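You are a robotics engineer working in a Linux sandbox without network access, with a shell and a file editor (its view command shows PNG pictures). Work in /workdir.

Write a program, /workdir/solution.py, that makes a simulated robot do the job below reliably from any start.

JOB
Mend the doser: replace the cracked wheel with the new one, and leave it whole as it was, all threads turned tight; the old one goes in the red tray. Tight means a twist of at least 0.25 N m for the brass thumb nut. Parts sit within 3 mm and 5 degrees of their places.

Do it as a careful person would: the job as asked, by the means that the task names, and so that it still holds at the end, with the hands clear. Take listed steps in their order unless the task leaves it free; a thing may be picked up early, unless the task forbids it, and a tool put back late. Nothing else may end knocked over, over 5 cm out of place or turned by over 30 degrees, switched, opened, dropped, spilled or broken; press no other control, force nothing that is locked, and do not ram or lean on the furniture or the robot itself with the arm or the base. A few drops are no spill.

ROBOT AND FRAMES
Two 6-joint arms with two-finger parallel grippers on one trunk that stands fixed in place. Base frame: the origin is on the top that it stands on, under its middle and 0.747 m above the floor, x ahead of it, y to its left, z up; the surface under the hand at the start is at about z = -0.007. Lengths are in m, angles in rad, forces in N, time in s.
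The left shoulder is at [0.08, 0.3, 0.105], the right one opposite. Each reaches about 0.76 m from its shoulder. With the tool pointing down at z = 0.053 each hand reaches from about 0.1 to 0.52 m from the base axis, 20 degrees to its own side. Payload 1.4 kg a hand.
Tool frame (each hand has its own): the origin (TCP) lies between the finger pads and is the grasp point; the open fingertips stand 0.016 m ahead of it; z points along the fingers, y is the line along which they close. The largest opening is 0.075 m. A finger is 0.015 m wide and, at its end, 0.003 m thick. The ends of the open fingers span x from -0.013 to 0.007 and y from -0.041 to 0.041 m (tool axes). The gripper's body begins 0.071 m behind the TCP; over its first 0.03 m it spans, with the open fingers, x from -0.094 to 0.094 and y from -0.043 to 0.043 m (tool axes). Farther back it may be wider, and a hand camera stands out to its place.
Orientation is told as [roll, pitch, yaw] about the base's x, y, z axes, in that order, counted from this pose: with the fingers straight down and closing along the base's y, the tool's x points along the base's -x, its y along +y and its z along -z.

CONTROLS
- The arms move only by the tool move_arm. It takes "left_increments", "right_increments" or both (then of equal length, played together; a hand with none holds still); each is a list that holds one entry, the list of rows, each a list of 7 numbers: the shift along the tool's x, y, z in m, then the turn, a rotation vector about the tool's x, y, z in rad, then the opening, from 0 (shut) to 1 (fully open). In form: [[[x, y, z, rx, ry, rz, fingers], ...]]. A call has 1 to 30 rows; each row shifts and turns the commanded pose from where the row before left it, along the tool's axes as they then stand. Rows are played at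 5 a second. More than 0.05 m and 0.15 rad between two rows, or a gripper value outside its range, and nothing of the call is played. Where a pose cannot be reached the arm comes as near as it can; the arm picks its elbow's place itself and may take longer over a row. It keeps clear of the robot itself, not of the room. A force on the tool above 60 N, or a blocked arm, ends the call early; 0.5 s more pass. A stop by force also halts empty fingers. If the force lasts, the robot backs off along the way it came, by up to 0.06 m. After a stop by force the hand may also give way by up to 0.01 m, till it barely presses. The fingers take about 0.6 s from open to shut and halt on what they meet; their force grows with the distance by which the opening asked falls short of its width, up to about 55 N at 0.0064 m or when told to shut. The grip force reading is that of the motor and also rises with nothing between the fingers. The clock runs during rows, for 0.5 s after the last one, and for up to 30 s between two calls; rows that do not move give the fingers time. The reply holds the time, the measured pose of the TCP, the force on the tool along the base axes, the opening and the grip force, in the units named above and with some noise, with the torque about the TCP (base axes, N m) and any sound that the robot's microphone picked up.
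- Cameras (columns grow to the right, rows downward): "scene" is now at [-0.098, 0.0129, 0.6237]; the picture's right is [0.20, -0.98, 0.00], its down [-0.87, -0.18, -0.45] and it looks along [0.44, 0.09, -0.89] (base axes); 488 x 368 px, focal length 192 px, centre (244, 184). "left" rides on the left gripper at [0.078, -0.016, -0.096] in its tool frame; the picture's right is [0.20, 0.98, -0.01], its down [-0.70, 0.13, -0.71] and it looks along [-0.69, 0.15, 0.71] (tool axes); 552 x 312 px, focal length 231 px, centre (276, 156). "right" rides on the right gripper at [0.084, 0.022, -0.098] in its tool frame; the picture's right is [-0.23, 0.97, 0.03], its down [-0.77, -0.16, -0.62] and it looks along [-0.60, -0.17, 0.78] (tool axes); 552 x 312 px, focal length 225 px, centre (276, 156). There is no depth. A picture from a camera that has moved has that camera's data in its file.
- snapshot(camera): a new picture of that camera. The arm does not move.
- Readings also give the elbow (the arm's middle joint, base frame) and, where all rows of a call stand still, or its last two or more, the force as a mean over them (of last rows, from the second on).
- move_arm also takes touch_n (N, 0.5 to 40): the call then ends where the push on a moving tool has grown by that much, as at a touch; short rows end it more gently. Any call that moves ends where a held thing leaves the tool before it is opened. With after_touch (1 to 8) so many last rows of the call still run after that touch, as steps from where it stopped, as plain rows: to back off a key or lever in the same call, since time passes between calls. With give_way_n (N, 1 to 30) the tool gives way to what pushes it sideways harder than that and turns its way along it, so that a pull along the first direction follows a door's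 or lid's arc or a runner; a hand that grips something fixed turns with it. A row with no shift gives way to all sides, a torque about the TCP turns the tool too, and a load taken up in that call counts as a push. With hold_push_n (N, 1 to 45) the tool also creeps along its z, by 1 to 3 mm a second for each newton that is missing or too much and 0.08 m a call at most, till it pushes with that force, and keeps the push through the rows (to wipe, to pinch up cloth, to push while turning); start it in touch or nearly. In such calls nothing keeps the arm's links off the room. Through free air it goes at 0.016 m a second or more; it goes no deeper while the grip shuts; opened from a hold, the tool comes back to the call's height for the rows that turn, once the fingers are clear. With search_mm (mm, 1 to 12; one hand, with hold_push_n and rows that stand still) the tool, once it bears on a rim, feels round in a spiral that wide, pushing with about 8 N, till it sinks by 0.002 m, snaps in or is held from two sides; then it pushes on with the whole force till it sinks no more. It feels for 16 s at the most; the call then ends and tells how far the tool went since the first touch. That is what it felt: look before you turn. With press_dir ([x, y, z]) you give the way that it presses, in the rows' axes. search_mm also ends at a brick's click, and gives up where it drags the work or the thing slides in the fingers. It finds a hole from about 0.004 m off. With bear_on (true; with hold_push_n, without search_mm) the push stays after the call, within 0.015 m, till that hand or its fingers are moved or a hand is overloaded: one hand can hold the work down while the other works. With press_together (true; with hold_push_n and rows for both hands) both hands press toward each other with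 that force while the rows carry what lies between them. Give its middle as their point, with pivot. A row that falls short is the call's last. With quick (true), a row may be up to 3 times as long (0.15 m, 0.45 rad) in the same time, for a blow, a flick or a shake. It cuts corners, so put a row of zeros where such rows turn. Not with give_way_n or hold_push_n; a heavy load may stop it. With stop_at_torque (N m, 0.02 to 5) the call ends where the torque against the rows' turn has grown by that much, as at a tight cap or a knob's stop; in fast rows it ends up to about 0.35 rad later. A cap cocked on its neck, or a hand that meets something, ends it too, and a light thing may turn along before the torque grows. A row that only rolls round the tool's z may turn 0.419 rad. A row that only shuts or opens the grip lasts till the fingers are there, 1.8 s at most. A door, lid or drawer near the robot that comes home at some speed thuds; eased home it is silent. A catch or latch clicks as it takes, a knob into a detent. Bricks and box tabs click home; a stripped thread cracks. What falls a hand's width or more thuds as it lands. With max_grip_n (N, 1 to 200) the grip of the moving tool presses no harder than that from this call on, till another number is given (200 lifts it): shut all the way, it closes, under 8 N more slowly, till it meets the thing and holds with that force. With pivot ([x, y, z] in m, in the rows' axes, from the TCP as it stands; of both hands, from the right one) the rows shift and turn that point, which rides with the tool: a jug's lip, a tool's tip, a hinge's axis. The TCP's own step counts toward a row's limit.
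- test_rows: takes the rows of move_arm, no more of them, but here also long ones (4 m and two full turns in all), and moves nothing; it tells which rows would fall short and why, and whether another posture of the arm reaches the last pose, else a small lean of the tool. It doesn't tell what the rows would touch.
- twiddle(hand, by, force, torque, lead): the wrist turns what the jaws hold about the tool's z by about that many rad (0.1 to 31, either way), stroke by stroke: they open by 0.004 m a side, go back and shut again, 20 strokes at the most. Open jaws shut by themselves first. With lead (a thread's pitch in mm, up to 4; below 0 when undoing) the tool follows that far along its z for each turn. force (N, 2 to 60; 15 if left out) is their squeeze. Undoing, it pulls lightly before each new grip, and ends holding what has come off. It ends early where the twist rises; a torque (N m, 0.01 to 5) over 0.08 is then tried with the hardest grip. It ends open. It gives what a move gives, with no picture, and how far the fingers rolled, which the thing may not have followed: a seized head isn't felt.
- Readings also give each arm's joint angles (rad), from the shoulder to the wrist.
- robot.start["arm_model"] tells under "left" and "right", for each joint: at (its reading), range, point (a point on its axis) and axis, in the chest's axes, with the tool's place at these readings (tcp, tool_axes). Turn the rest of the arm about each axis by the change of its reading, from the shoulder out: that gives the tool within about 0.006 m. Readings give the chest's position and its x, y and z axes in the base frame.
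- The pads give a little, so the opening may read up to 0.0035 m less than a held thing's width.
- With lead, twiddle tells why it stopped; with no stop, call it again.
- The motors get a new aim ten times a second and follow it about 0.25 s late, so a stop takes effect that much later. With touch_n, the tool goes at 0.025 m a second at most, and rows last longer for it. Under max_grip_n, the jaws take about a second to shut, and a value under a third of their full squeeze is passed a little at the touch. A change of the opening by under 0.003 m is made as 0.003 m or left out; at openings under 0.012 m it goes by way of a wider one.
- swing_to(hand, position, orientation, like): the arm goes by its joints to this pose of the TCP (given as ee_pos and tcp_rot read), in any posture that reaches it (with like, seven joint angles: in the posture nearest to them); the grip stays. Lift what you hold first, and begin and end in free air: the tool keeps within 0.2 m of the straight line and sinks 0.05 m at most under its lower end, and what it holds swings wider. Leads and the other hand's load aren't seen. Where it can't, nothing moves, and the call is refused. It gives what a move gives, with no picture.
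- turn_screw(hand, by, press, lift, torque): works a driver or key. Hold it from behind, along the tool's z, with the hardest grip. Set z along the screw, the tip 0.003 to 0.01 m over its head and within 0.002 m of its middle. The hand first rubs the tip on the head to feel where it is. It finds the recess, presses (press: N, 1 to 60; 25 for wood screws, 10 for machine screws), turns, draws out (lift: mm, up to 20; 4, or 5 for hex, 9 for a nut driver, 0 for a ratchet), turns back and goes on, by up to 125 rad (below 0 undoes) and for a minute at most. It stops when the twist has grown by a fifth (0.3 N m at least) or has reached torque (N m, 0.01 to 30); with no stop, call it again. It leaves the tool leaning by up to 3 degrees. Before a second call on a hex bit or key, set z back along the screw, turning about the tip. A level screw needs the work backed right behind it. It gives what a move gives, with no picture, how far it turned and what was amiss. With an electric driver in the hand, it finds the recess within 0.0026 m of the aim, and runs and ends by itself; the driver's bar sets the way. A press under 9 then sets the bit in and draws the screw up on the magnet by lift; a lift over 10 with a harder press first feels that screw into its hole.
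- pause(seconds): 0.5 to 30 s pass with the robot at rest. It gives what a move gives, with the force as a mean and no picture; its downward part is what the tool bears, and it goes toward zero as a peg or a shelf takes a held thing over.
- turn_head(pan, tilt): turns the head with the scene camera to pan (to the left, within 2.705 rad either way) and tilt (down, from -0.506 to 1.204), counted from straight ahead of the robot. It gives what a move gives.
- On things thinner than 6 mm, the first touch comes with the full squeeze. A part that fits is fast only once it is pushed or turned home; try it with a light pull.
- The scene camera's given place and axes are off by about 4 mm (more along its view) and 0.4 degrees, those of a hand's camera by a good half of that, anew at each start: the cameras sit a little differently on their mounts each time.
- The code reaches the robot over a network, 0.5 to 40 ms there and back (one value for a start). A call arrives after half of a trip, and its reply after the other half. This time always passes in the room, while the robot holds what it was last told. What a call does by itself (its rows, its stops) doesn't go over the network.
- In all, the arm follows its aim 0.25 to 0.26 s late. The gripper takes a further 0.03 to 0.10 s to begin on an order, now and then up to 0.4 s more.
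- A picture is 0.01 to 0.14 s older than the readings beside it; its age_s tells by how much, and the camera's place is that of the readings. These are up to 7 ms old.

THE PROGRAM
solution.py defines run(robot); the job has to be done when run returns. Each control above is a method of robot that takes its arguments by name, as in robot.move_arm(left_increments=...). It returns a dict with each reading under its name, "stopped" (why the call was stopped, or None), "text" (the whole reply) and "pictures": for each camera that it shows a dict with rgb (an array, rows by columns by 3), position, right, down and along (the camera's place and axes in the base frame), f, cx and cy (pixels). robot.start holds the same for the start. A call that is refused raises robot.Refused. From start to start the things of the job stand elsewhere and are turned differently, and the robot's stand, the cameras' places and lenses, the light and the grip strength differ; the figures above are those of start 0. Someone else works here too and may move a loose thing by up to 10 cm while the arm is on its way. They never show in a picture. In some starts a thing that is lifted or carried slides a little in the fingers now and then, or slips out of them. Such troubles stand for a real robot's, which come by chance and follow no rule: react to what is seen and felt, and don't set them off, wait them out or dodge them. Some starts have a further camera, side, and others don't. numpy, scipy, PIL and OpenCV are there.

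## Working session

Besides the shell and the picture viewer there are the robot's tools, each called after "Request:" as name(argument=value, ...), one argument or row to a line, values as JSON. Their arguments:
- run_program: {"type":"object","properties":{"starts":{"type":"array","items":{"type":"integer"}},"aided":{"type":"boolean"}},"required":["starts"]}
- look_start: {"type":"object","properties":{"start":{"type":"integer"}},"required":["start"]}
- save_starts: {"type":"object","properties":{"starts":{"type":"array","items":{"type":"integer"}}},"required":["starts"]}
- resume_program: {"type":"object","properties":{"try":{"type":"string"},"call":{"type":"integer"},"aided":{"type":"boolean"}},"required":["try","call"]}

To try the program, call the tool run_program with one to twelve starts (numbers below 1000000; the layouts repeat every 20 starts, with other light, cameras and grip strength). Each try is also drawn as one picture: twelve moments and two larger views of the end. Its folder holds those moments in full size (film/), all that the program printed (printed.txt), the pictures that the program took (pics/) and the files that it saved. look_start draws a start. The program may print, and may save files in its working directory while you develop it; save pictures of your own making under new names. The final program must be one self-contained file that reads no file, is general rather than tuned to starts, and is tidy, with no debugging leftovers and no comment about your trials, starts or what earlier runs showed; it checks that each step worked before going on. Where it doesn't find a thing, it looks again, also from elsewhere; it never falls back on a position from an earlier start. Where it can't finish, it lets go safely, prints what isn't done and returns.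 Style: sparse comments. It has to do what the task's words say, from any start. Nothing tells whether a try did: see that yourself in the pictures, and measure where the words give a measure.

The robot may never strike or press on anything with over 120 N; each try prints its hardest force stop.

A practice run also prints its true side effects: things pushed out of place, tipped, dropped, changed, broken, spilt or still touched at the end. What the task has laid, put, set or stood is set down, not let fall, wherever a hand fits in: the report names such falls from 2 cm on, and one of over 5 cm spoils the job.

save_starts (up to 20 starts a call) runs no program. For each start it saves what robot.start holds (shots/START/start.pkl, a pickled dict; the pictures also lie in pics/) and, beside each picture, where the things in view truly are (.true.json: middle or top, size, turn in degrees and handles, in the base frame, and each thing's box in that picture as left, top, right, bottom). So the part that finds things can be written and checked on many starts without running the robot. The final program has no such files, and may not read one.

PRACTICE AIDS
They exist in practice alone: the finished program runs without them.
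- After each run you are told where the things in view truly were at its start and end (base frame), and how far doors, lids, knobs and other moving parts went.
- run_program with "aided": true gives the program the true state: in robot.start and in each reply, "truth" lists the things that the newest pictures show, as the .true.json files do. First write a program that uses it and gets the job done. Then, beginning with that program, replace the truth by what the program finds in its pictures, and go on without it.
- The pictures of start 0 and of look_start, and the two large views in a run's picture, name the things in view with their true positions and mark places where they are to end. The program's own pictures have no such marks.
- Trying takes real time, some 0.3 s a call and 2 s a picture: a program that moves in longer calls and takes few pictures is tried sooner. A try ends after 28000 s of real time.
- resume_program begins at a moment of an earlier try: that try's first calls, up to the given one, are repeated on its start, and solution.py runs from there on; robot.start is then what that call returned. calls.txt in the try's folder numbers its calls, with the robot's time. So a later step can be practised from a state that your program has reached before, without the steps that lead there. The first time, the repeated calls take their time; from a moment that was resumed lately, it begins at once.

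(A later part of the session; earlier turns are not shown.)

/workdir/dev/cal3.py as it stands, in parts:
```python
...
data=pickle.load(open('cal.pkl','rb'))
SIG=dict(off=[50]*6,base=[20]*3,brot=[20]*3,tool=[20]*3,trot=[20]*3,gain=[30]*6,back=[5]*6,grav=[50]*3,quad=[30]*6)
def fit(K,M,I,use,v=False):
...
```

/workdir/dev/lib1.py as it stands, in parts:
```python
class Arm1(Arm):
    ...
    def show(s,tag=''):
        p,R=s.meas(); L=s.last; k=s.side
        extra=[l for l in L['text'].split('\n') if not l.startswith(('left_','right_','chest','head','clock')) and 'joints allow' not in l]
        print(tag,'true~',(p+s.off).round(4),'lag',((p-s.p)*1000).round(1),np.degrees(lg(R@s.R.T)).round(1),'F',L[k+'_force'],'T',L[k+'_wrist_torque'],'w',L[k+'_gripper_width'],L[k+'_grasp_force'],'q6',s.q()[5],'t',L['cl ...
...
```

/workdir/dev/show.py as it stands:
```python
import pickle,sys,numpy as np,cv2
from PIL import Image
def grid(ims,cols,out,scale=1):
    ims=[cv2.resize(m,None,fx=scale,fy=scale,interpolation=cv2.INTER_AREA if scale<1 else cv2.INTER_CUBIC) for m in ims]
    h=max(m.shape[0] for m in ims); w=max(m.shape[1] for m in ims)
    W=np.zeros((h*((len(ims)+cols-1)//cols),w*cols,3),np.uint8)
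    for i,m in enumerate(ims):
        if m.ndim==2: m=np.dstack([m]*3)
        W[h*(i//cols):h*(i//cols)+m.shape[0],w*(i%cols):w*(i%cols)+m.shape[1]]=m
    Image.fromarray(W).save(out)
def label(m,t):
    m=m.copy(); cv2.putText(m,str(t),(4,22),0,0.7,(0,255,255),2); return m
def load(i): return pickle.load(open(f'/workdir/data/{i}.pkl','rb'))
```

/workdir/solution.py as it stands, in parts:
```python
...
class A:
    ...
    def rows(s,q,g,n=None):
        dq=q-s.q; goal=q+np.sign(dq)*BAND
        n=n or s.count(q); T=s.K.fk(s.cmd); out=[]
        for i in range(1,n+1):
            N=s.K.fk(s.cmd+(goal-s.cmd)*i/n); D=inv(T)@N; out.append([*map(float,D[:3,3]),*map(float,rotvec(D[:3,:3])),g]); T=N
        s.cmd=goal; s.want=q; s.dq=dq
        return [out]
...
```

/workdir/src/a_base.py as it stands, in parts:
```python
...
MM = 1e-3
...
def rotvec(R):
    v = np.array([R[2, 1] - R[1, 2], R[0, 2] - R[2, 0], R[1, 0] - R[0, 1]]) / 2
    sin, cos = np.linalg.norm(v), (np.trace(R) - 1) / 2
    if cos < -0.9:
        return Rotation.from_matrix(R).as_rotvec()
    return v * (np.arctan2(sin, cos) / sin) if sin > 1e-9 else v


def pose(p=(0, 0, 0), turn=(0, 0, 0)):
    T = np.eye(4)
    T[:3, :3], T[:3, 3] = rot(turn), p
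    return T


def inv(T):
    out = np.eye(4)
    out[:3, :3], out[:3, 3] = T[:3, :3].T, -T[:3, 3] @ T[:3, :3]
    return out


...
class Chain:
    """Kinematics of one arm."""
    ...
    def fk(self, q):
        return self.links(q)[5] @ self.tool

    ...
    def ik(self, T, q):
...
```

```bash
cd /workdir/dev; cat > cal4.py <<'E'
from cal3 import *
SIG['back']=[3]*6
for use in (['brot'],['trot'],['tool'],['grav'],['tool','grav'],['tool','trot'],['tool','brot'],['tool','grav','gain'],['tool','grav','brot','trot']):
    print(use,np.mean([fit(K,M,I,['off','base','back']+use) for K,M,I,_ in data],0).round(2).tolist())
for K,M,I,_ in data: fit(K,M,I,['off','base','back','tool','grav'],True)
np.set_printoptions(precision=4)
for K,M,I,m in data[:4]: print(K.at,K.points.ravel(),K.tool[:3,3],K.fk(np.array([0,.3,1.3,1.5,1.57,0]))[:3].ravel())
E
time python3 cal4.py
```

```text
['brot'] [81.89, 223.34, 0.36]
['trot'] [125.68, 267.39, 0.41]
['tool'] [113.84, 263.72, 0.4]
['grav'] [113.24, 251.38, 0.4]
['tool', 'grav'] [99.87, 254.4, 0.39]
['tool', 'trot'] [112.64, 269.91, 0.4]
['tool', 'brot'] [72.27, 230.32, 0.35]
['tool', 'grav', 'gain'] [89.09, 261.12, 0.4]
['tool', 'grav', 'brot', 'trot'] [65.2, 235.11, 0.34]
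('off', array([ 17.2, -25. ,  11.3,  30. ,  31.3, -22.4])) ('base', array([ 10.7,  -4.4, -31. ])) ('back', array([ 0.9, -0.9,  0.4, -0.4, -0.4,  0.6])) ('tool', array([ -2. ,   0.6, -24.3])) ('grav', array([-28.1,   2.4,  54. ])) 0.50
('off', array([  9.9, -18.3,   5.3,  27.9,  27.2,  94.1])) ('base', array([ 8.2, -1.5, -6.6])) ('back', array([-1.2,  0. ,  0.3, -0.5, -0.8, -0.9])) ('tool', array([-0.9,  0.4, -5.2])) ('grav', array([-36.4, -12.7, -15.1])) 0.33
('off', array([ 15.4, -17. ,  17.8,  21.1,  30.9, -13.2])) ('base', array([  8. ,  -1. , -18.3])) ('back', array([-0.4, -0.6,  0.4, -1.3, -0.4, -1.5])) ('tool', array([ -1.5,   0.1, -18.4])) ('grav', array([-7.7, -2.4, 26.1])) 0.27
('off', array([  8.7, -11.9,  -8.2, 113.3,  20.5,   2.6])) ('base', array([ 24.7,   0.4, -11.6])) ('back', array([-1.7, -0.4,  0.4, -0.8, -1.3, -4.3])) ('tool', array([-2. , -0.6, -3. ])) ('grav', array([-50. , -12.5, -22. ])) 0.43
('off', array([10.9,  4.6,  6.7, 30.6, 13.1, 37.5])) ('base', array([  9.4,   0.7, -11.6])) ('back', array([-1.3,  0.1,  0.1, -1.4, -1.5,  0.2])) ('tool', array([-1.8,  0.3, -7. ])) ('grav', array([66.8, -0.6, 51.8])) 0.34
('off', array([ 11.7,  -6.4,   5.2, -19.5,  27.7,  84.1])) ('base', array([ -3.2,  -3.9, -11.9])) ('back', array([-2.2, -0.3,  0.2,  0.5, -1.4, -0.4])) ('tool', array([ -1.3,   0. , -12.9])) ('grav', array([ -9.1, -12.7, -38.1])) 1.20
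('off', array([  4.2, -37.9,  59.9, -64.6,  -3.3,  28.8])) ('base', array([ -3.7,   1.7, -16.3])) ('back', array([-1.9, -1.7, -1. , -0.5, -1.6, -1.6])) ('tool', array([ -1.7,   0.1, -23.6])) ('grav', array([-87.2,  51.4,  -7.2])) 0.40
('off', array([ 11.3,   1.8,   4.3,  27. ,  19.6, -11.1])) ('base', array([ 7.2, -1.4, -8.7])) ('back', array([-2.1, -0.5,  0.1, -1.4, -1.1, -0.5])) ('tool', array([-1.3,  0.3, -5.3])) ('grav', array([31.7,  2.1, 35.3])) 0.29
('off', array([  0.9, -45.1,  26.3,  74.8, -21.6,  -9. ])) ('base', array([ 20.9,   1.4, -32.2])) ('back', array([-0.6, -0.7,  1.3, -0.4, -1.4, -1.3])) ('tool', array([ -2.5,   0.7, -22.5])) ('grav', array([-100.6,   45.2,  -19.9])) 0.40
('off', array([ 17.7, -36.6,   1.4,  74.2,  29.8,  19.8])) ('base', array([23.8,  1.3, -8.8])) ('back', array([-1.2, -1.5,  0.2, -1.5, -1.7, -0.1])) ('tool', array([-1.1,  0.4, -5.7])) ('grav', array([ -54. , -120.6,  -43.9])) 0.42
('off', array([  1. , -13.7,  -4.6,  30.2,   0.8,  37.3])) ('base', array([ 4.9, -0.5, -6.6])) ('back', array([-1.9,  0.4,  0.5, -1. , -1.1, -1.1])) ('tool', array([-1.1, -0.1, -1.6])) ('grav', array([-20.1,   4.8,  12.4])) 0.24
('off', array([  8.4, -12. ,   0.8, -16.4,  17.9,  -1.4])) ('base', array([-4.4,  1. , -6.7])) ('back', array([-1. ,  0.1,  0. , -0.6, -0.5, -0.4])) ('tool', array([-1. ,  0.4, -5.1])) ('grav', array([-30.4,   9.6, -44.2])) 0.31
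('off', array([  4.1, -36. ,  16. ,  -6.1,   8.6,  16.5])) ('base', array([ -0.6,  -0.4, -14. ])) ('back', array([-1.2, -0.8,  0.4, -0.1, -1.1,  0.1])) ('tool', array([-1.8,  0.5, -9.9])) ('grav', array([-80.9,  43.4, -12. ])) 0.43
('off', array([  6.4, -29.3,  10.8, -92.9,  -5.7, -52.3])) ('base', array([-19.9,   0. , -12.1])) ('back', array([-0.6,  0.4,  0.1, -0.1, -1.7, -0.9])) ('tool', array([ -1.6,   0.4, -13.1])) ('grav', array([-73.8,   7.9,   5.5])) 0.37
('off', array([-11.2, -17.9,  -5.1, -25.1, -53.6,   0.9])) ('base', array([-5.9,  3.5, -6.5])) ('back', array([-1.6, -0.6,  0.3, -1.3, -1.1, -0.4])) ('tool', array([-1.8,  0.1, -3.6])) ('grav', array([-66.6, -22.7,  21.7])) 0.37
('off', array([  9.3, -19. ,  -9.6, -10.6,   2.6,  -3. ])) ('base', array([ -2. ,   1. , -11.5])) ('back', array([-1.5, -0.4, -0. , -0.6, -1.4, -0.6])) ('tool', array([-2.1,  0.2, -7. ])) ('grav', array([-44.8, -22.6,  37.2])) 0.34
('off', array([  3. , -10.3,  22.3,  -2.1, -10.8, -13.9])) ('base', array([  5.1,   1.2, -14.6])) ('back', array([-0.4, -0.2,  0.4, -1.3, -0.7, -0.1])) ('tool', array([ -1.8,   0.3, -14.5])) ('grav', array([ 6.7,  4.6, 25.3])) 0.19
('off', array([ -1.9, -27.3,  17. , -72.2, -13.5, -23.1])) ('base', array([-13. ,  -0.2,  -7.2])) ('back', array([-2.1, -1. ,  0.1, -0.2, -1.6, -2. ])) ('tool', array([ -1.1,   0.4, -13.9])) ('grav', array([-79.8,   3.6,  14.3])) 0.34
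('off', array([  1.4, -16.6,  11.7,  -0.3, -14.3,  -7.8])) ('base', array([ 0.6, -0.9, -2.3])) ('back', array([-2. ,  0.9,  0.2, -0.7, -1.8, -0.1])) ('tool', array([-1.1,  0.5, -1.7])) ('grav', array([-33.7,  38.1,  -1.9])) 0.31
('off', array([  8.2, -27. ,   7.9,   6.5,  31.4,  39.6])) ('base', array([ 4.3,  2.1, -6.4])) ('back', array([-1.3, -0. ,  0.1, -0.8, -2.1, -1.3])) ('tool', array([-0.6,  0.5, -4.9])) ('grav', array([-53.3, -12.6,  -4.3])) 0.37
[0.0087 0.444  1.2942 1.4197 1.5626 0.0131] [0.06   0.3    0.0641 0.08   0.2998 0.105  0.1934 0.2988 0.3434 0.445  0.2966 0.3618 0.4832 0.2963 0.2871 0.4432 0.2964 0.2525] [0.397  0.2951 0.1222] [-0.9991 -0.      0.0415  0.3706 -0.0001  1.     -0.0008  0.2999 -0.0415 -0.0008 -0.9991  0.1681]
[ 0.0094  0.4606  1.2882  1.4266  1.5612 -0.0122] [ 0.0599 -0.3     0.0641  0.0799 -0.2998  0.105   0.1972 -0.2987  0.3415  0.449  -0.2963  0.3572  0.4859 -0.296   0.2819  0.4453 -0.296   0.248 ] [ 0.3968 -0.2958  0.1185] [-0.9991 -0.0001  0.0415  0.3705 -0.0001  1.      0.0008 -0.2999 -0.0415  0.0007 -0.9991  0.1681]
[0.0087 0.4405 1.3306 1.3872 1.5624 0.0106] [0.06   0.3002 0.0642 0.08   0.3    0.1051 0.1926 0.299  0.3439 0.4446 0.2968 0.354  0.4828 0.2965 0.2793 0.4427 0.2966 0.2447] [0.3965 0.2954 0.1145] [-0.9991 -0.      0.0415  0.3706 -0.0001  1.     -0.0008  0.3001 -0.0415 -0.0008 -0.9991  0.1683]
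[0.0101 0.0749 1.7623 1.3106 1.5628 0.0124] [0.0601 0.2998 0.064  0.0801 0.2996 0.1049 0.0999 0.2994 0.3682 0.352  0.2968 0.3616 0.391  0.2965 0.2873 0.3513 0.2966 0.2523] [0.3065 0.2954 0.1216] [-0.9991 -0.      0.0415  0.3708 -0.0001  1.     -0.0008  0.2996 -0.0415 -0.0008 -0.9991  0.168 ]
real	0m42.572s
user	0m42.497s
sys	0m0.064s
```

```bash
cd /workdir/dev; cat > cal4.py <<'E'
from cal3 import *
SIG['back']=[2]*6; SIG['tool']=[2,1,1]; SIG['brot']=[20,20,1]; SIG['off']=[15,25,25,70,40,50]; SIG['grav']=[30]*3
for K,M,I,_ in data: fit(K,M,I,['off','base','brot','tool','grav','back'],True)
E
time python3 cal4.py | sed 's/array//g; s/[(),]//g'
```

```text
'off' [  7.2  12.1  -1.7  31.5  19.4 -29.9] 'base' [ 9.8 -4.1 -4.7] 'brot' [ -6.1 -24.9  -0. ] 'tool' [-0.8  0.2 -0.6] 'grav' [-21.7  10.7  35. ] 'back' [ 0.3 -0.8 -0.2 -1.4 -0.8  0.6] 0.38
'off' [ 7.6  5.8  1.8 26.6 21.6 95.4] 'base' [ 8.9 -1.9 -1.6] 'brot' [  2.5 -13.4   0. ] 'tool' [-0.6  0.1 -0.3] 'grav' [ -9.3 -16.1 -10.1] 'back' [-1.3 -0.3 -0.1 -1.1 -0.7 -0.5] 0.30
'off' [ 11.4  10.5  -9.6  46.5  27.3 -15.4] 'base' [ 9.6 -2.  -8.6] 'brot' [ -2.6 -19.3  -0.1] 'tool' [-1.1 -0.1 -1.1] 'grav' [ 3.7  8.1 10.9] 'back' [-0.7 -0.7  0.1 -1.1 -0.8  0.2] 0.31
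'off' [  4.2   0.2 -10.5 113.5  13.9  -3.2] 'base' [ 24.9   1.7 -11.4] 'brot' [ 7.1 -6.3 -0. ] 'tool' [-1.7 -0.4 -0. ] 'grav' [  3.2  -8.6 -28.4] 'back' [-1.8 -0.6  0.5 -0.8 -1.1 -2.1] 0.39
'off' [ 2.7  5.9  5.1 29.4  3.4 29.8] 'base' [10.1  1.  -4.7] 'brot' [  0.8 -18.3  -0. ] 'tool' [-1.2  0.2 -0. ] 'grav' [-5.1  8.4 32.6] 'back' [-1.9 -0.4  0.1 -1.4 -1.7 -0.2] 0.18
'off' [ 15.   24.   -4.3 -10.3  28.5  85.3] 'base' [-1.2 -4.  -2.9] 'brot' [  1.9 -23.7   0.1] 'tool' [-0.9  0.  -0.1] 'grav' [ 9.9 -4.6 -7.2] 'back' [-2.1 -0.6 -0.2 -0.1 -1.5  0.3] 1.19
'off' [  0.7  -3.9  -6.4 -13.2  -9.   24.3] 'base' [-4.2  2.4 -5.2] 'brot' [  1.  -11.7   0. ] 'tool' [-0.7  0.1 -1.7] 'grav' [-38.6  22.   -9.5] 'back' [-2.  -1.5 -0.9 -1.6 -1.8 -0. ] 0.38
'off' [  5.6   5.9   2.   27.1  12.7 -16. ] 'base' [ 7.7 -1.5 -3.3] 'brot' [  0.3 -13.8  -0. ] 'tool' [-0.8  0.2 -0. ] 'grav' [-8.4  6.2 25. ] 'back' [-2.2 -0.9 -0.1 -1.6 -1.  -0.4] 0.19
'off' [ -5.2  19.2 -15.5  94.5 -30.2 -19.3] 'base' [ 22.1   2.  -12.2] 'brot' [  0.  -29.3   0. ] 'tool' [-0.8  0.2 -0.9] 'grav' [-26.1  18.5   3.1] 'back' [-0.9 -1.1  0.3 -1.5 -1.4 -0.8] 0.34
'off' [17.7 -8.3  4.7 75.9 27.1 21. ] 'base' [25.4  1.5 -1.6] 'brot' [  8.9 -15.6   0.1] 'tool' [-0.7  0.2 -0.2] 'grav' [-31.1 -86.1 -39.2] 'back' [-1.3 -1.4 -0.  -2.1 -2.1 -0.2] 0.43
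'off' [ -0.5 -13.1  -7.6  30.3  -4.2  35.5] 'base' [ 5.1 -1.8 -6.9] 'brot' [-6.8 -1.3  0. ] 'tool' [-1.  -0.1  0.1] 'grav' [-11.7  -1.5   8.3] 'back' [-1.9  0.   0.5 -1.1 -1.1 -1.1] 0.21
'off' [  6.3  11.3  -4.5 -16.4  10.9  -0.6] 'base' [-3.2  0.2 -2.4] 'brot' [  2.  -16.2   0. ] 'tool' [-0.6  0.  -0.2] 'grav' [ -6.2  -2.3 -23.6] 'back' [-1.6 -0.1 -0.1 -0.6 -1.4 -1. ] 0.30
'off' [  1.4   3.1 -24.8  18.2   2.5  13.8] 'base' [-0.2  0.1 -9.3] 'brot' [ -0.3 -15.2  -0. ] 'tool' [-1.   0.4 -1. ] 'grav' [-22.5   4.3 -12.7] 'back' [-1.2 -0.4  0.7 -0.5 -1.   1.4] 0.33
'off' [  3.6   0.1  -2.3 -85.7 -10.8 -56.9] 'base' [-19.7   0.7   0. ] 'brot' [ -3.9 -16.3  -0. ] 'tool' [-1.   0.1 -0.3] 'grav' [-35.4  -3.1   3.9] 'back' [-0.9  0.1 -0.3 -0.3 -1.8 -1.4] 0.35
'off' [-16.5   4.   -6.9 -24.  -63.9  -6.8] 'base' [-5.2  4.8 -4. ] 'brot' [  6.1 -12.7   0.1] 'tool' [-1.1  0.  -0.2] 'grav' [-20.4 -13.3   8.3] 'back' [-1.7 -0.3  0.  -1.5 -0.9 -0.5] 0.30
'off' [  4.8   8.1 -16.6  -4.7  -5.5  -8.5] 'base' [-1.2  1.3 -4.9] 'brot' [ -2.3 -17.2  -0. ] 'tool' [-1.5  0.1 -0.2] 'grav' [-14.8 -10.6  25.1] 'back' [-1.7 -0.4 -0.4 -1.  -1.1 -1.2] 0.28
'off' [ -1.    4.   13.8   0.9 -14.5 -18.5] 'base' [ 5.4  1.1 -0.4] 'brot' [ -0.9 -13.6   0. ] 'tool' [-1.2  0.1 -0.2] 'grav' [-4.7 -1.1 15.1] 'back' [-0.7 -0.5 -0.1 -1.6 -0.9 -0.1] 0.18
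'off' [ -4.5  -9.1   7.3 -65.7 -16.9 -22.4] 'base' [-13.   -0.4   5. ] 'brot' [  3.3 -10.7  -0. ] 'tool' [-0.7  0.2 -0.4] 'grav' [-60.2  -1.7  10.5] 'back' [-2.3 -1.4 -0.4 -0.6 -1.6 -1.8] 0.35
'off' [ -0.5  -2.1   5.6  -1.3 -16.8  -8.5] 'base' [ 0.7 -1.1 -0.3] 'brot' [ 1.5 -7.7 -0. ] 'tool' [-0.8  0.3 -0.1] 'grav' [-16.3  19.8   8. ] 'back' [-2.1  0.6  0.1 -0.7 -1.9 -0.1] 0.28
'off' [ 6.3 -2.6  1.1  7.3 28.  39.9] 'base' [ 4.4  1.8 -1.7] 'brot' [  2.5 -12.4   0. ] 'tool' [-0.1  0.3 -0.6] 'grav' [-28.6 -17.5  -5.2] 'back' [-1.4 -0.1  0.1 -1.  -2.3 -1.2] 0.35
real	0m5.031s
user	0m5.101s
sys	0m0.082s
```

```bash
cd /workdir/dev
python3 -c "
from common import *
np.set_printoptions(precision=1)
for i in range(0,20,2):
    d=load(i); side=d['log'][-1]['side']; T=[t for t in d['tr'] if t[0]==side]
    lag=np.array([t[2]-t[1] for t in T])*1000; dq=np.array([t[3] for t in T])
    print(i,*['%5.1f %5.1f (%3.1f) |'%(np.median(lag[dq[:,j]>0.01,j]),np.median(lag[dq[:,j]<-0.01,j]),np.std(lag[dq[:,j]>0.01,j])) for j in (0,1,2,3,5)],lag[:,4])
" 2>/dev/null
```

```text
0   7.2  -3.9 (7.8) |  11.7  -9.8 (6.4) |   4.8 -10.1 (4.7) |   6.5  -5.7 (2.4) |  10.0  -7.2 (6.9) | [ 8.2  7.7 -8.1 -9.5  8.  -4.   5.9 -5.1  9.5  6.7 -4.7 -7.2  8.9 -4.9 10.8  6.4 -4.8]
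2   1.1  -3.6 (4.1) |  12.2  -4.0 (7.7) |   2.0 -17.8 (6.3) |   2.3  -6.7 (6.9) |   2.4  -9.2 (5.1) | [  8.2   2.6 -10.9 -10.6   9.5  -3.2   2.9  -5.    6.6   4.   -5.8   6.4   8.4  -1.8   7.5]
4   7.0  -3.2 (2.5) |  10.5  -7.4 (1.9) |   8.9 -11.3 (4.6) |   5.5  -4.4 (2.4) |   8.9  -2.7 (3.7) | [ 9.2  8.4 -6.2 -5.2  4.6 -2.7  4.1 -3.  10.   1.7 -3.3  3.9 -3.1  9.  -4.7  6.8 -6.6]
6   4.9  -3.3 (3.6) |   8.4 -13.8 (3.7) |  11.6 -10.7 (5.5) |   6.6  -9.9 (5.3) |   5.2  -7.5 (3.4) | [ 7.3  5.9 -6.5 -8.6  8.  -3.5  9.3  5.  -0.9  6.5  0.2  7.   8.  -9.1  9.6 -6.4  5.9]
8   5.5  -4.6 (2.6) |  10.4  -5.6 (3.7) |   8.6  -6.9 (6.9) |   3.3  -7.7 (8.4) |   4.6  -8.6 (2.7) | [  8.9   4.6 -11.4 -12.4   5.   -5.5   0.3  -5.    4.9  -4.5   9.7  -6.6  12.9  -4.1   7.9  -6.7   2.7]
10   5.9  -4.4 (6.3) |  13.0  -5.6 (2.4) |   5.1 -13.9 (3.9) |   6.0  -3.1 (0.6) |  11.9  -5.1 (5.9) | [ 8.7  6.5 -8.3 -6.7  8.8 -8.9 -3.4  5.1 -7.5  5.4 -5.5  8.2 12.7 -1.8  6.2]
12   6.7  -4.3 (8.7) |   8.3 -13.1 (8.2) |   8.8  -6.6 (9.7) |   3.7  -7.8 (10.6) |   6.5  -9.1 (3.1) | [12.6  5.2 -5.5 -5.9  2.4 -5.1  3.7 -2.8  6.2  2.7 -2.6  2.4  2.8 -7.8  3.7 -4.   6. ]
14   6.3  -4.7 (2.1) |   3.1 -13.2 (5.4) |  14.1  -5.1 (7.8) |   4.8  -9.4 (5.2) |   3.7  -6.0 (4.6) | [  6.6  10.2 -11.6  -7.6   5.4  -6.1   5.3  -2.6   6.8   3.5  -4.    0.8   6.6  -3.3   1.5  -6.7   5. ]
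16   3.9  -4.5 (3.2) |  11.6  -9.2 (4.8) |  11.9 -11.8 (4.4) |   7.0 -11.2 (4.8) |   6.2 -11.1 (3.2) | [  3.8   7.6 -10.2  -8.1   5.3  -6.8   2.6  -5.    5.3  -5.4   7.4  -4.8  13.2   9.2  -4.8   3.9  -3.9]
18   8.5  -1.1 (4.4) |  10.3 -10.9 (5.9) |  13.4 -15.8 (10.6) |   6.5  -9.8 (4.3) |  12.6  -5.3 (4.3) | [12.2 13.8 -5.7 -6.4  6.  -5.1  2.5 -6.9  6.3  4.6 -8.5  6.5 -4.7  8.6 -3.1  6.6 -2.9]
```

```bash
cd /workdir && cat > dev/exp1.py <<'E'

import pickle
np.set_printoptions(precision=1,suppress=True,linewidth=200)
def run(robot):
    side='right'; K=Chain(robot.start,side)
    def read(r):
        T=pose(r[side+'_ee_pos'],Rotation.from_euler('xyz',r[side+'_tcp_rot']).as_rotvec())@np.diag([-1.,1,-1,1]); return K.ik(T,np.array(r[side+'_joint angles'])[K.JOINTS])
    S=dict(cmd=read(robot.start)); log=[]
    def go(goal,n=1,hold=0,tag=''):
        T=K.fk(S['cmd']); rows=[]
        for i in range(1,n+1):
            N=K.fk(S['cmd']+(goal-S['cmd'])*i/n); D=inv(T)@N; rows.append([*map(float,D[:3,3]),*map(float,rotvec(D[:3,:3])),1.0]); T=N
        rows+=[[0,0,0,0,0,0,1.0]]*hold
        r=robot.move_arm(right_increments=[rows]); S['cmd']=goal; q=read(r); log.append((tag,goal,q,r['clock'])); return q
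    q0=np.array([-0.2,0.2,1.45,1.45,1.57,0.]); go(q0,8)
    for j in (0,3,4,1):
        for d in [20,24,28,30,32,33,34,30,26,22,18,14,10,6,2,0]:
            g=q0.copy(); g[j]+=d*MM*(1.5 if j==1 else 1); print(j,d,(go(g,tag=j)-q0)*1000)
    for k in range(3): print('zero',(go(q0,0,2)-q0)*1000)
    for k in range(6):
        go(q0+[0.2,-0.15,0.1,-0.1,-0.1,0.2],4); print('back',(go(q0,4 if k<3 else 12)-q0)*1000,(go(q0,0,2)-q0)*1000)
    pickle.dump(log,open('log.pkl','wb'))
E
cat src/a_base.py dev/exp1.py > solution.py
```

```text
(no output)
```

Request:
run_program(
  starts=[0,2],
  aided=true,
)

```text
start 0: the program ran to its end; ended at 79 s after 86 calls; force stops 0; side effects: none; picture: runs/013_start0/film.png
truly, at the start (base frame, m): new wheel middle [0.154, -0.008, 0.009], turned 24.0 degrees; doser cover middle [0.304, 0.076, 0.088], turned -134.0 degrees; brass thumb nut middle [0.357, 0.131, 0.074], turned -134.0 degrees; brass thumb nut middle [0.25, 0.021, 0.074], turned -134.0 degrees; black doser knob middle [0.304, 0.076, 0.094], turned -134.0 degrees; cracked wheel middle [0.304, 0.076, 0.065], turned -134.0 degrees; red tray top [0.477, 0.322, -0.003], turned -132.0 degrees; red tray middle [0.477, 0.322, 0.006], turned -132.0 degrees; leaflet middle [0.599, -0.124, 0.13], turned -137.0 degrees
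truly, at the end (base frame, m): new wheel middle [0.154, -0.008, 0.009], turned 24.0 degrees; doser cover middle [0.304, 0.076, 0.088], turned -134.0 degrees; brass thumb nut middle [0.357, 0.131, 0.074], turned -134.0 degrees; brass thumb nut middle [0.25, 0.021, 0.074], turned -134.0 degrees; black doser knob middle [0.304, 0.076, 0.094], turned -134.0 degrees; cracked wheel middle [0.304, 0.076, 0.065], turned -134.0 degrees; red tray top [0.477, 0.322, -0.003], turned -132.0 degrees; red tray middle [0.477, 0.322, 0.006], turned -132.0 degrees; leaflet middle [0.599, -0.124, 0.13], turned -137.0 degrees
]
0 14 [18.9 -8.4  5.2  0.8 -1.2 -0.1]
0 10 [10.6 -6.9  4.5 -0.1 -1.2 -0.3]
0 6 [10.6 -6.9  4.5 -0.1 -1.2 -0.3]
0 2 [ 6.1 -8.5  4.4  0.7 -1.2  0.2]
0 0 [ 3.6 -7.6  4.1  0.1 -1.3 -1.3]
3 20 [ 2.6 -6.6  5.7  9.4 -1.1  1.6]
3 24 [ 3.2 -2.6  1.8 25.4 -0.2  0.2]
3 28 [ 2.9 -2.6  1.8 25.4 -0.2  1.9]
3 30 [ 2.8 -3.   1.8 25.7 -0.2  1.9]
3 32 [ 2.8 -3.   2.3 25.3 -0.2  1.9]
3 33 [ 1.9 -2.7  1.5 25.8 -0.2  0.9]
3 34 [ 1.9 -2.7  1.5 25.8 -0.2  0.9]
3 30 [ 1.8 -4.3  3.5 23.3 -1.2  0.8]
3 26 [ 1.5 -2.4  1.5 25.4 -1.2  0.5]
3 22 [ 1.8 -4.   3.1 23.4 -1.2  0.9]
3 18 [ 1.3 -2.6  2.4 23.7 -1.2  0.3]
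3 14 [ 1.1 -2.6  3.2 17.9 -1.2  0.1]
3 10 [ 1.8 -2.8  3.1 16.2 -2.2  0.8]
3 6 [ 0.8 -2.3  2.9 12.9 -0.2 -0.1]
3 2 [ 1.7 -2.6  2.6  6.5  0.8  0.7]
3 0 [ 1.1 -2.8  2.9  6.5  0.8  0.1]
4 20 [ 0.8 -3.   3.7  3.9 10.8 -0.2]
4 24 [-0.9 -2.3  2.9  4.  12.7 -1.9]
4 28 [-0.1 -2.8  2.2  4.1 22.8 -1.1]
4 30 [ 1.1 -0.7  0.4  5.9 23.8  0.1]
4 32 [ 1.1 -0.7  0.4  5.9 23.8  0.1]
4 33 [ 0.8 -0.8  0.5  5.8 25.8 -0.2]
4 34 [ 0.8 -0.8  0.5  5.8 25.8 -0.2]
4 30 [ 1.3 -2.2  2.3  3.4 24.8  0.4]
4 26 [ 3.6 -3.2  4.   2.8 24.8  0.7]
4 22 [ 2.2 -3.4  4.2  2.8 23.9  1.2]
4 18 [ 2.9 -3.   3.4  1.2 23.9  1.9]
4 14 [ 0.4 -2.6  3.7 -1.6 16.9  1.4]
4 10 [ 1.1 -1.2  2.7  0.  14.8  0.1]
4 6 [ 2.6 -1.3  1.2  1.6 14.9  1.6]
4 2 [ 0.9 -2.2  2.3  1.5  7.9  1.9]
4 0 [ 1.7 -2.3  2.   1.8  7.8  0.7]
1 20 [ 3.7 16.3  2.7 -3.4  5.9  1.7]
1 24 [ 2.4 24.4  1.6 -1.5  5.8  1.4]
1 28 [ 0.3 24.4  2.5 -2.3  5.8  1.3]
1 30 [ 1.  36.2  2.4 -1.   5.8  0.1]
1 32 [ 1.7 40.6  1.9  1.1  4.8  0.7]
1 33 [ 1.3 39.4  3.1 -0.9  5.8  0.4]
1 34 [ 1.3 39.4  3.1 -0.9  5.8  0.4]
1 30 [ 0.5 39.6  0.1 -0.1  2.8  1.5]
1 26 [ 2.3 39.4  0.3 -0.1  4.8  1.3]
1 22 [ 0.7 39.2  0.1  0.2  2.8 -0.3]
1 18 [ 0.3 38.5  1.1  0.   2.8  1.3]
1 14 [-0.4 38.4  0.7  0.4  0.8  0.6]
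1 10 [ 0.  26.6  1.6  0.4  0.8  1.1]
1 6 [ 1.  28.1  0.1  2.4  2.8  2. ]
1 2 [ 2.5 16.9 -1.3 -0.   1.8  1.5]
1 0 [ 0.7 16.9 -1.3 -0.   1.9  1.7]
zero [ 1.  16.8 -1.2 -0.   1.9  2. ]
zero [ 1.  16.8 -1.2 -0.   1.9  2. ]
zero [ 1.  16.8 -1.2 -0.   1.9  2. ]
back [ 4.4 -4.2  9.2 -8.5 -5.9  7.4] [ 2.9 -2.8  6.3 -7.  -5.9  6.9]
back [  3.9 -11.3   8.8  -5.   -6.    4.9] [  4.2 -11.3   8.9  -5.   -5.9   5.2]
back [  6.6  -3.5   9.7 -11.7  -5.9   5.6] [  3.4  -2.2   7.3 -10.6  -6.    4.4]
back [ 0.2 -6.4  7.4 -8.4 -8.1  2.2] [ 0.2 -6.4  7.4 -8.4 -8.1  2.2]
back [ 1.9 -5.4  3.2 -3.3 -6.   3.9] [ 2.3 -5.1  2.8 -3.2 -6.   4.3]
back [ 6.1 -3.7  5.2 -7.  -7.9  7.1] [ 6.4 -3.8  5.3 -7.  -7.8  7.4]

start 2: the program ran to its end; ended at 77 s after 86 calls; force stops 0; side effects: none; picture: runs/013_start2/film.png
truly, at the start (base frame, m): new wheel middle [0.177, 0.238, 0.012], turned -133.0 degrees; doser cover middle [0.348, 0.234, 0.091], turned -129.0 degrees; brass thumb nut middle [0.396, 0.293, 0.076], turned -129.0 degrees; brass thumb nut middle [0.299, 0.175, 0.076], turned -129.0 degrees; black doser knob middle [0.347, 0.234, 0.097], turned -129.0 degrees; cracked wheel middle [0.347, 0.234, 0.068], turned -129.0 degrees; red tray top [0.482, 0.469, 0.0], turned -133.0 degrees; red tray middle [0.482, 0.469, 0.008], turned -133.0 degrees; leaflet middle [0.651, 0.121, 0.135], turned -146.0 degrees
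truly, at the end (base frame, m): new wheel middle [0.177, 0.238, 0.012], turned -133.0 degrees; doser cover middle [0.348, 0.234, 0.091], turned -129.0 degrees; brass thumb nut middle [0.396, 0.293, 0.076], turned -129.0 degrees; brass thumb nut middle [0.299, 0.175, 0.076], turned -129.0 degrees; black doser knob middle [0.347, 0.234, 0.097], turned -129.0 degrees; cracked wheel middle [0.347, 0.234, 0.068], turned -129.0 degrees; red tray top [0.482, 0.469, 0.0], turned -133.0 degrees; red tray middle [0.482, 0.469, 0.008], turned -133.0 degrees; leaflet middle [0.651, 0.121, 0.135], turned -146.0 degrees
 [18.8  7.7 -0.8 -3.5  0.8 -1.2]
0 10 [18.4  7.9 -1.4 -0.1  0.8 -1.5]
0 6 [12.3  8.8 -2.1 -0.3  0.7 -2.6]
0 2 [ 6.4  6.8 -0.3 -2.1 -1.2 -1.5]
0 0 [ 4.6  6.8 -0.8 -1.6 -1.2 -1.3]
3 20 [ 5.6  4.2  2.2 13.   0.8 -0.4]
3 24 [ 5.1  2.5  3.6 11.3  0.8  0.2]
3 28 [ 4.7  2.9  3.1 21.4  0.8 -0.3]
3 30 [ 5.   3.2  2.7 21.5  0.8  0.1]
3 32 [ 5.8  3.   2.9 23.5  0.8 -0.2]
3 33 [ 5.3  3.   2.8 23.5  0.8  0.4]
3 34 [ 5.3  3.   2.8 23.5  0.8  0.4]
3 30 [ 4.5  3.7  2.1 23.7  0.8 -0.5]
3 26 [ 4.8  3.6  2.2 23.6  0.8 -0.1]
3 22 [ 3.5  3.1  2.6 19.8 -1.2 -0.4]
3 18 [ 3.8  3.   2.6 19.8 -1.2 -0.1]
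3 14 [ 3.5  3.1  2.6 19.8 -1.2 -0.4]
3 10 [ 3.9  3.3  2.6 19.4 -1.2 -0.1]
3 6 [4.1 3.5 2.4 9.4 0.9 3.2]
3 2 [4.4 4.  1.9 7.4 0.9 1.5]
3 0 [4.5 2.5 3.4 5.4 0.9 1.6]
4 20 [ 4.6  3.7  1.3  6.4 14.9  1.7]
4 24 [ 4.3  2.3  2.8  4.4 17.9  1.4]
4 28 [ 4.   2.3  2.7  4.4 17.9  1.1]
4 30 [ 4.   2.3  2.7  4.4 17.9  1.1]
4 32 [ 4.6  2.4  3.6  4.4 22.9  1.7]
4 33 [ 3.7  2.7  2.8  4.9 22.8  0.8]
4 34 [ 3.9  2.3  3.4  2.7 22.9  1. ]
4 30 [ 3.9  2.3  3.4  2.7 22.9  1. ]
4 26 [ 6.3  2.3  3.4  2.7 23.9  1.3]
4 22 [ 4.4  2.4  3.7  2.3 21.9  1.5]
4 18 [ 4.1  2.5  3.6  2.3 21.9  1.2]
4 14 [ 4.6  3.5  2.   3.8 19.9  1.7]
4 10 [ 6.   3.2  2.4  3.8 19.9  2. ]
4 6 [ 4.7  3.1  1.9  3.3 10.8 -0.2]
4 2 [ 5.5  3.7  1.6  3.1 10.8  0.5]
4 0 [ 5.5  3.7  1.6  3.1 10.8  0.5]
1 20 [ 5.  19.9  1.6  0.9  5.8  0.1]
1 24 [ 4.9 20.7  6.1 -4.5  5.8  0. ]
1 28 [ 4.  32.4  5.2 -3.2  5.8 -0.9]
1 30 [ 4.6 32.3  5.4 -3.3  5.8 -0.3]
1 32 [ 4.6 32.3  5.4 -3.3  5.8 -0.3]
1 33 [ 4.  47.   5.  -1.6  5.8  0.1]
1 34 [ 4.1 47.3  4.5 -1.5  5.8  0.2]
1 30 [ 3.8 46.9  4.7 -1.2  4.8 -0.1]
1 26 [ 4.5 47.9  0.3  2.2  4.8  0.6]
1 22 [ 6.3 46.6  1.1  0.7  5.8  0.4]
1 18 [ 3.8 44.5  2.9 -1.1  2.8  0.8]
1 14 [ 5.1 37.2  3.3 -1.1  4.8  0.2]
1 10 [ 5.4 28.1  4.4 -2.   4.8  0.5]
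1 6 [ 5.9 26.1  4.2 -0.9  4.8  0.9]
1 2 [ 5.6 20.5  3.3  1.6  4.9  1.7]
1 0 [ 5.  10.7  4.9 -0.2  3.8  0.1]
zero [ 5.  10.7  4.9 -0.2  3.8  0.1]
zero [ 5.  10.7  4.9 -0.2  3.8  0.1]
zero [ 5.  10.7  4.9 -0.2  3.8  0.1]
back [ 10.5 -11.4  12.4  -8.7  -7.5  13.5] [ 10.4 -11.8  12.8  -8.8  -7.5  13.5]
back [ 10.7 -12.9  15.6  -6.3  -7.7   9.8] [ 11.5 -14.7  17.4  -8.4  -5.7  10.5]
back [ 12.  -11.9  15.5 -13.3  -3.5  14. ] [ 10.5 -11.6  15.6 -13.7  -3.4  14.6]
back [  9.6 -10.5   9.5  -8.7  -5.5  13.6] [  9.6 -10.1   9.   -8.6  -5.5  13.7]
back [10.1 -4.3  5.8 -3.3 -8.7 11.1] [ 9.5 -6.   7.6 -5.4 -8.7 10.5]
back [ 6.2 -2.2  2.3 -0.7 -5.8  9.2] [ 5.2 -1.8  1.8 -0.7 -7.8  8.3]
```

```bash
cd /workdir && python3 - <<'E'
s=open('dev/exp1.py').read()
a=s.index("    q0=np")
s=s[:a]+'''    q0=np.array([0.72,0.35,1.27,1.40,1.57,0.]); go(q0,10)
    for j in (0,3,4,1):
        for d in [20,24,28,30,32,33,34,30,26,22,18,14,10,6,2,0]:
            g=q0.copy(); g[j]+=d*MM*(-1.5 if j==1 else 1); go(g,tag=j)
    pickle.dump(log,open('log.pkl','wb'))
'''
s=s.replace("r['clock']))","r,robot.snapshot(camera=side)['pictures'][side]))")
open('dev/exp2.py','w').write(s)
E
cat src/a_base.py dev/exp2.py > solution.py
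```

```text
(no output)
```

Request:
run_program(
  starts=[11],
  aided=true,
)

```text
start 11: the program ran to its end; ended at 52 s after 130 calls; force stops 0; side effects: none; picture: runs/014_start11/film.png
truly, at the start (base frame, m): new wheel middle [0.3, -0.279, 0.01], turned 91.0 degrees; doser cover middle [0.313, -0.068, 0.092], turned -85.0 degrees; brass thumb nut middle [0.306, 0.012, 0.077], turned -85.0 degrees; brass thumb nut middle [0.319, -0.148, 0.077], turned -85.0 degrees; black doser knob middle [0.313, -0.068, 0.099], turned -85.0 degrees; cracked wheel middle [0.313, -0.068, 0.068], turned -85.0 degrees; red tray top [0.264, 0.181, -0.003], turned -81.0 degrees; red tray middle [0.264, 0.181, 0.006], turned -81.0 degrees; leaflet middle [0.598, -0.022, 0.132], turned -94.0 degrees
truly, at the end (base frame, m): new wheel middle [0.3, -0.279, 0.01], turned 91.0 degrees; doser cover middle [0.313, -0.068, 0.092], turned -85.0 degrees; brass thumb nut middle [0.306, 0.012, 0.077], turned -85.0 degrees; brass thumb nut middle [0.319, -0.148, 0.077], turned -85.0 degrees; black doser knob middle [0.313, -0.068, 0.099], turned -85.0 degrees; cracked wheel middle [0.313, -0.068, 0.068], turned -85.0 degrees; red tray top [0.264, 0.181, -0.003], turned -81.0 degrees; red tray middle [0.264, 0.181, 0.006], turned -81.0 degrees; leaflet middle [0.598, -0.022, 0.132], turned -94.0 degrees
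```

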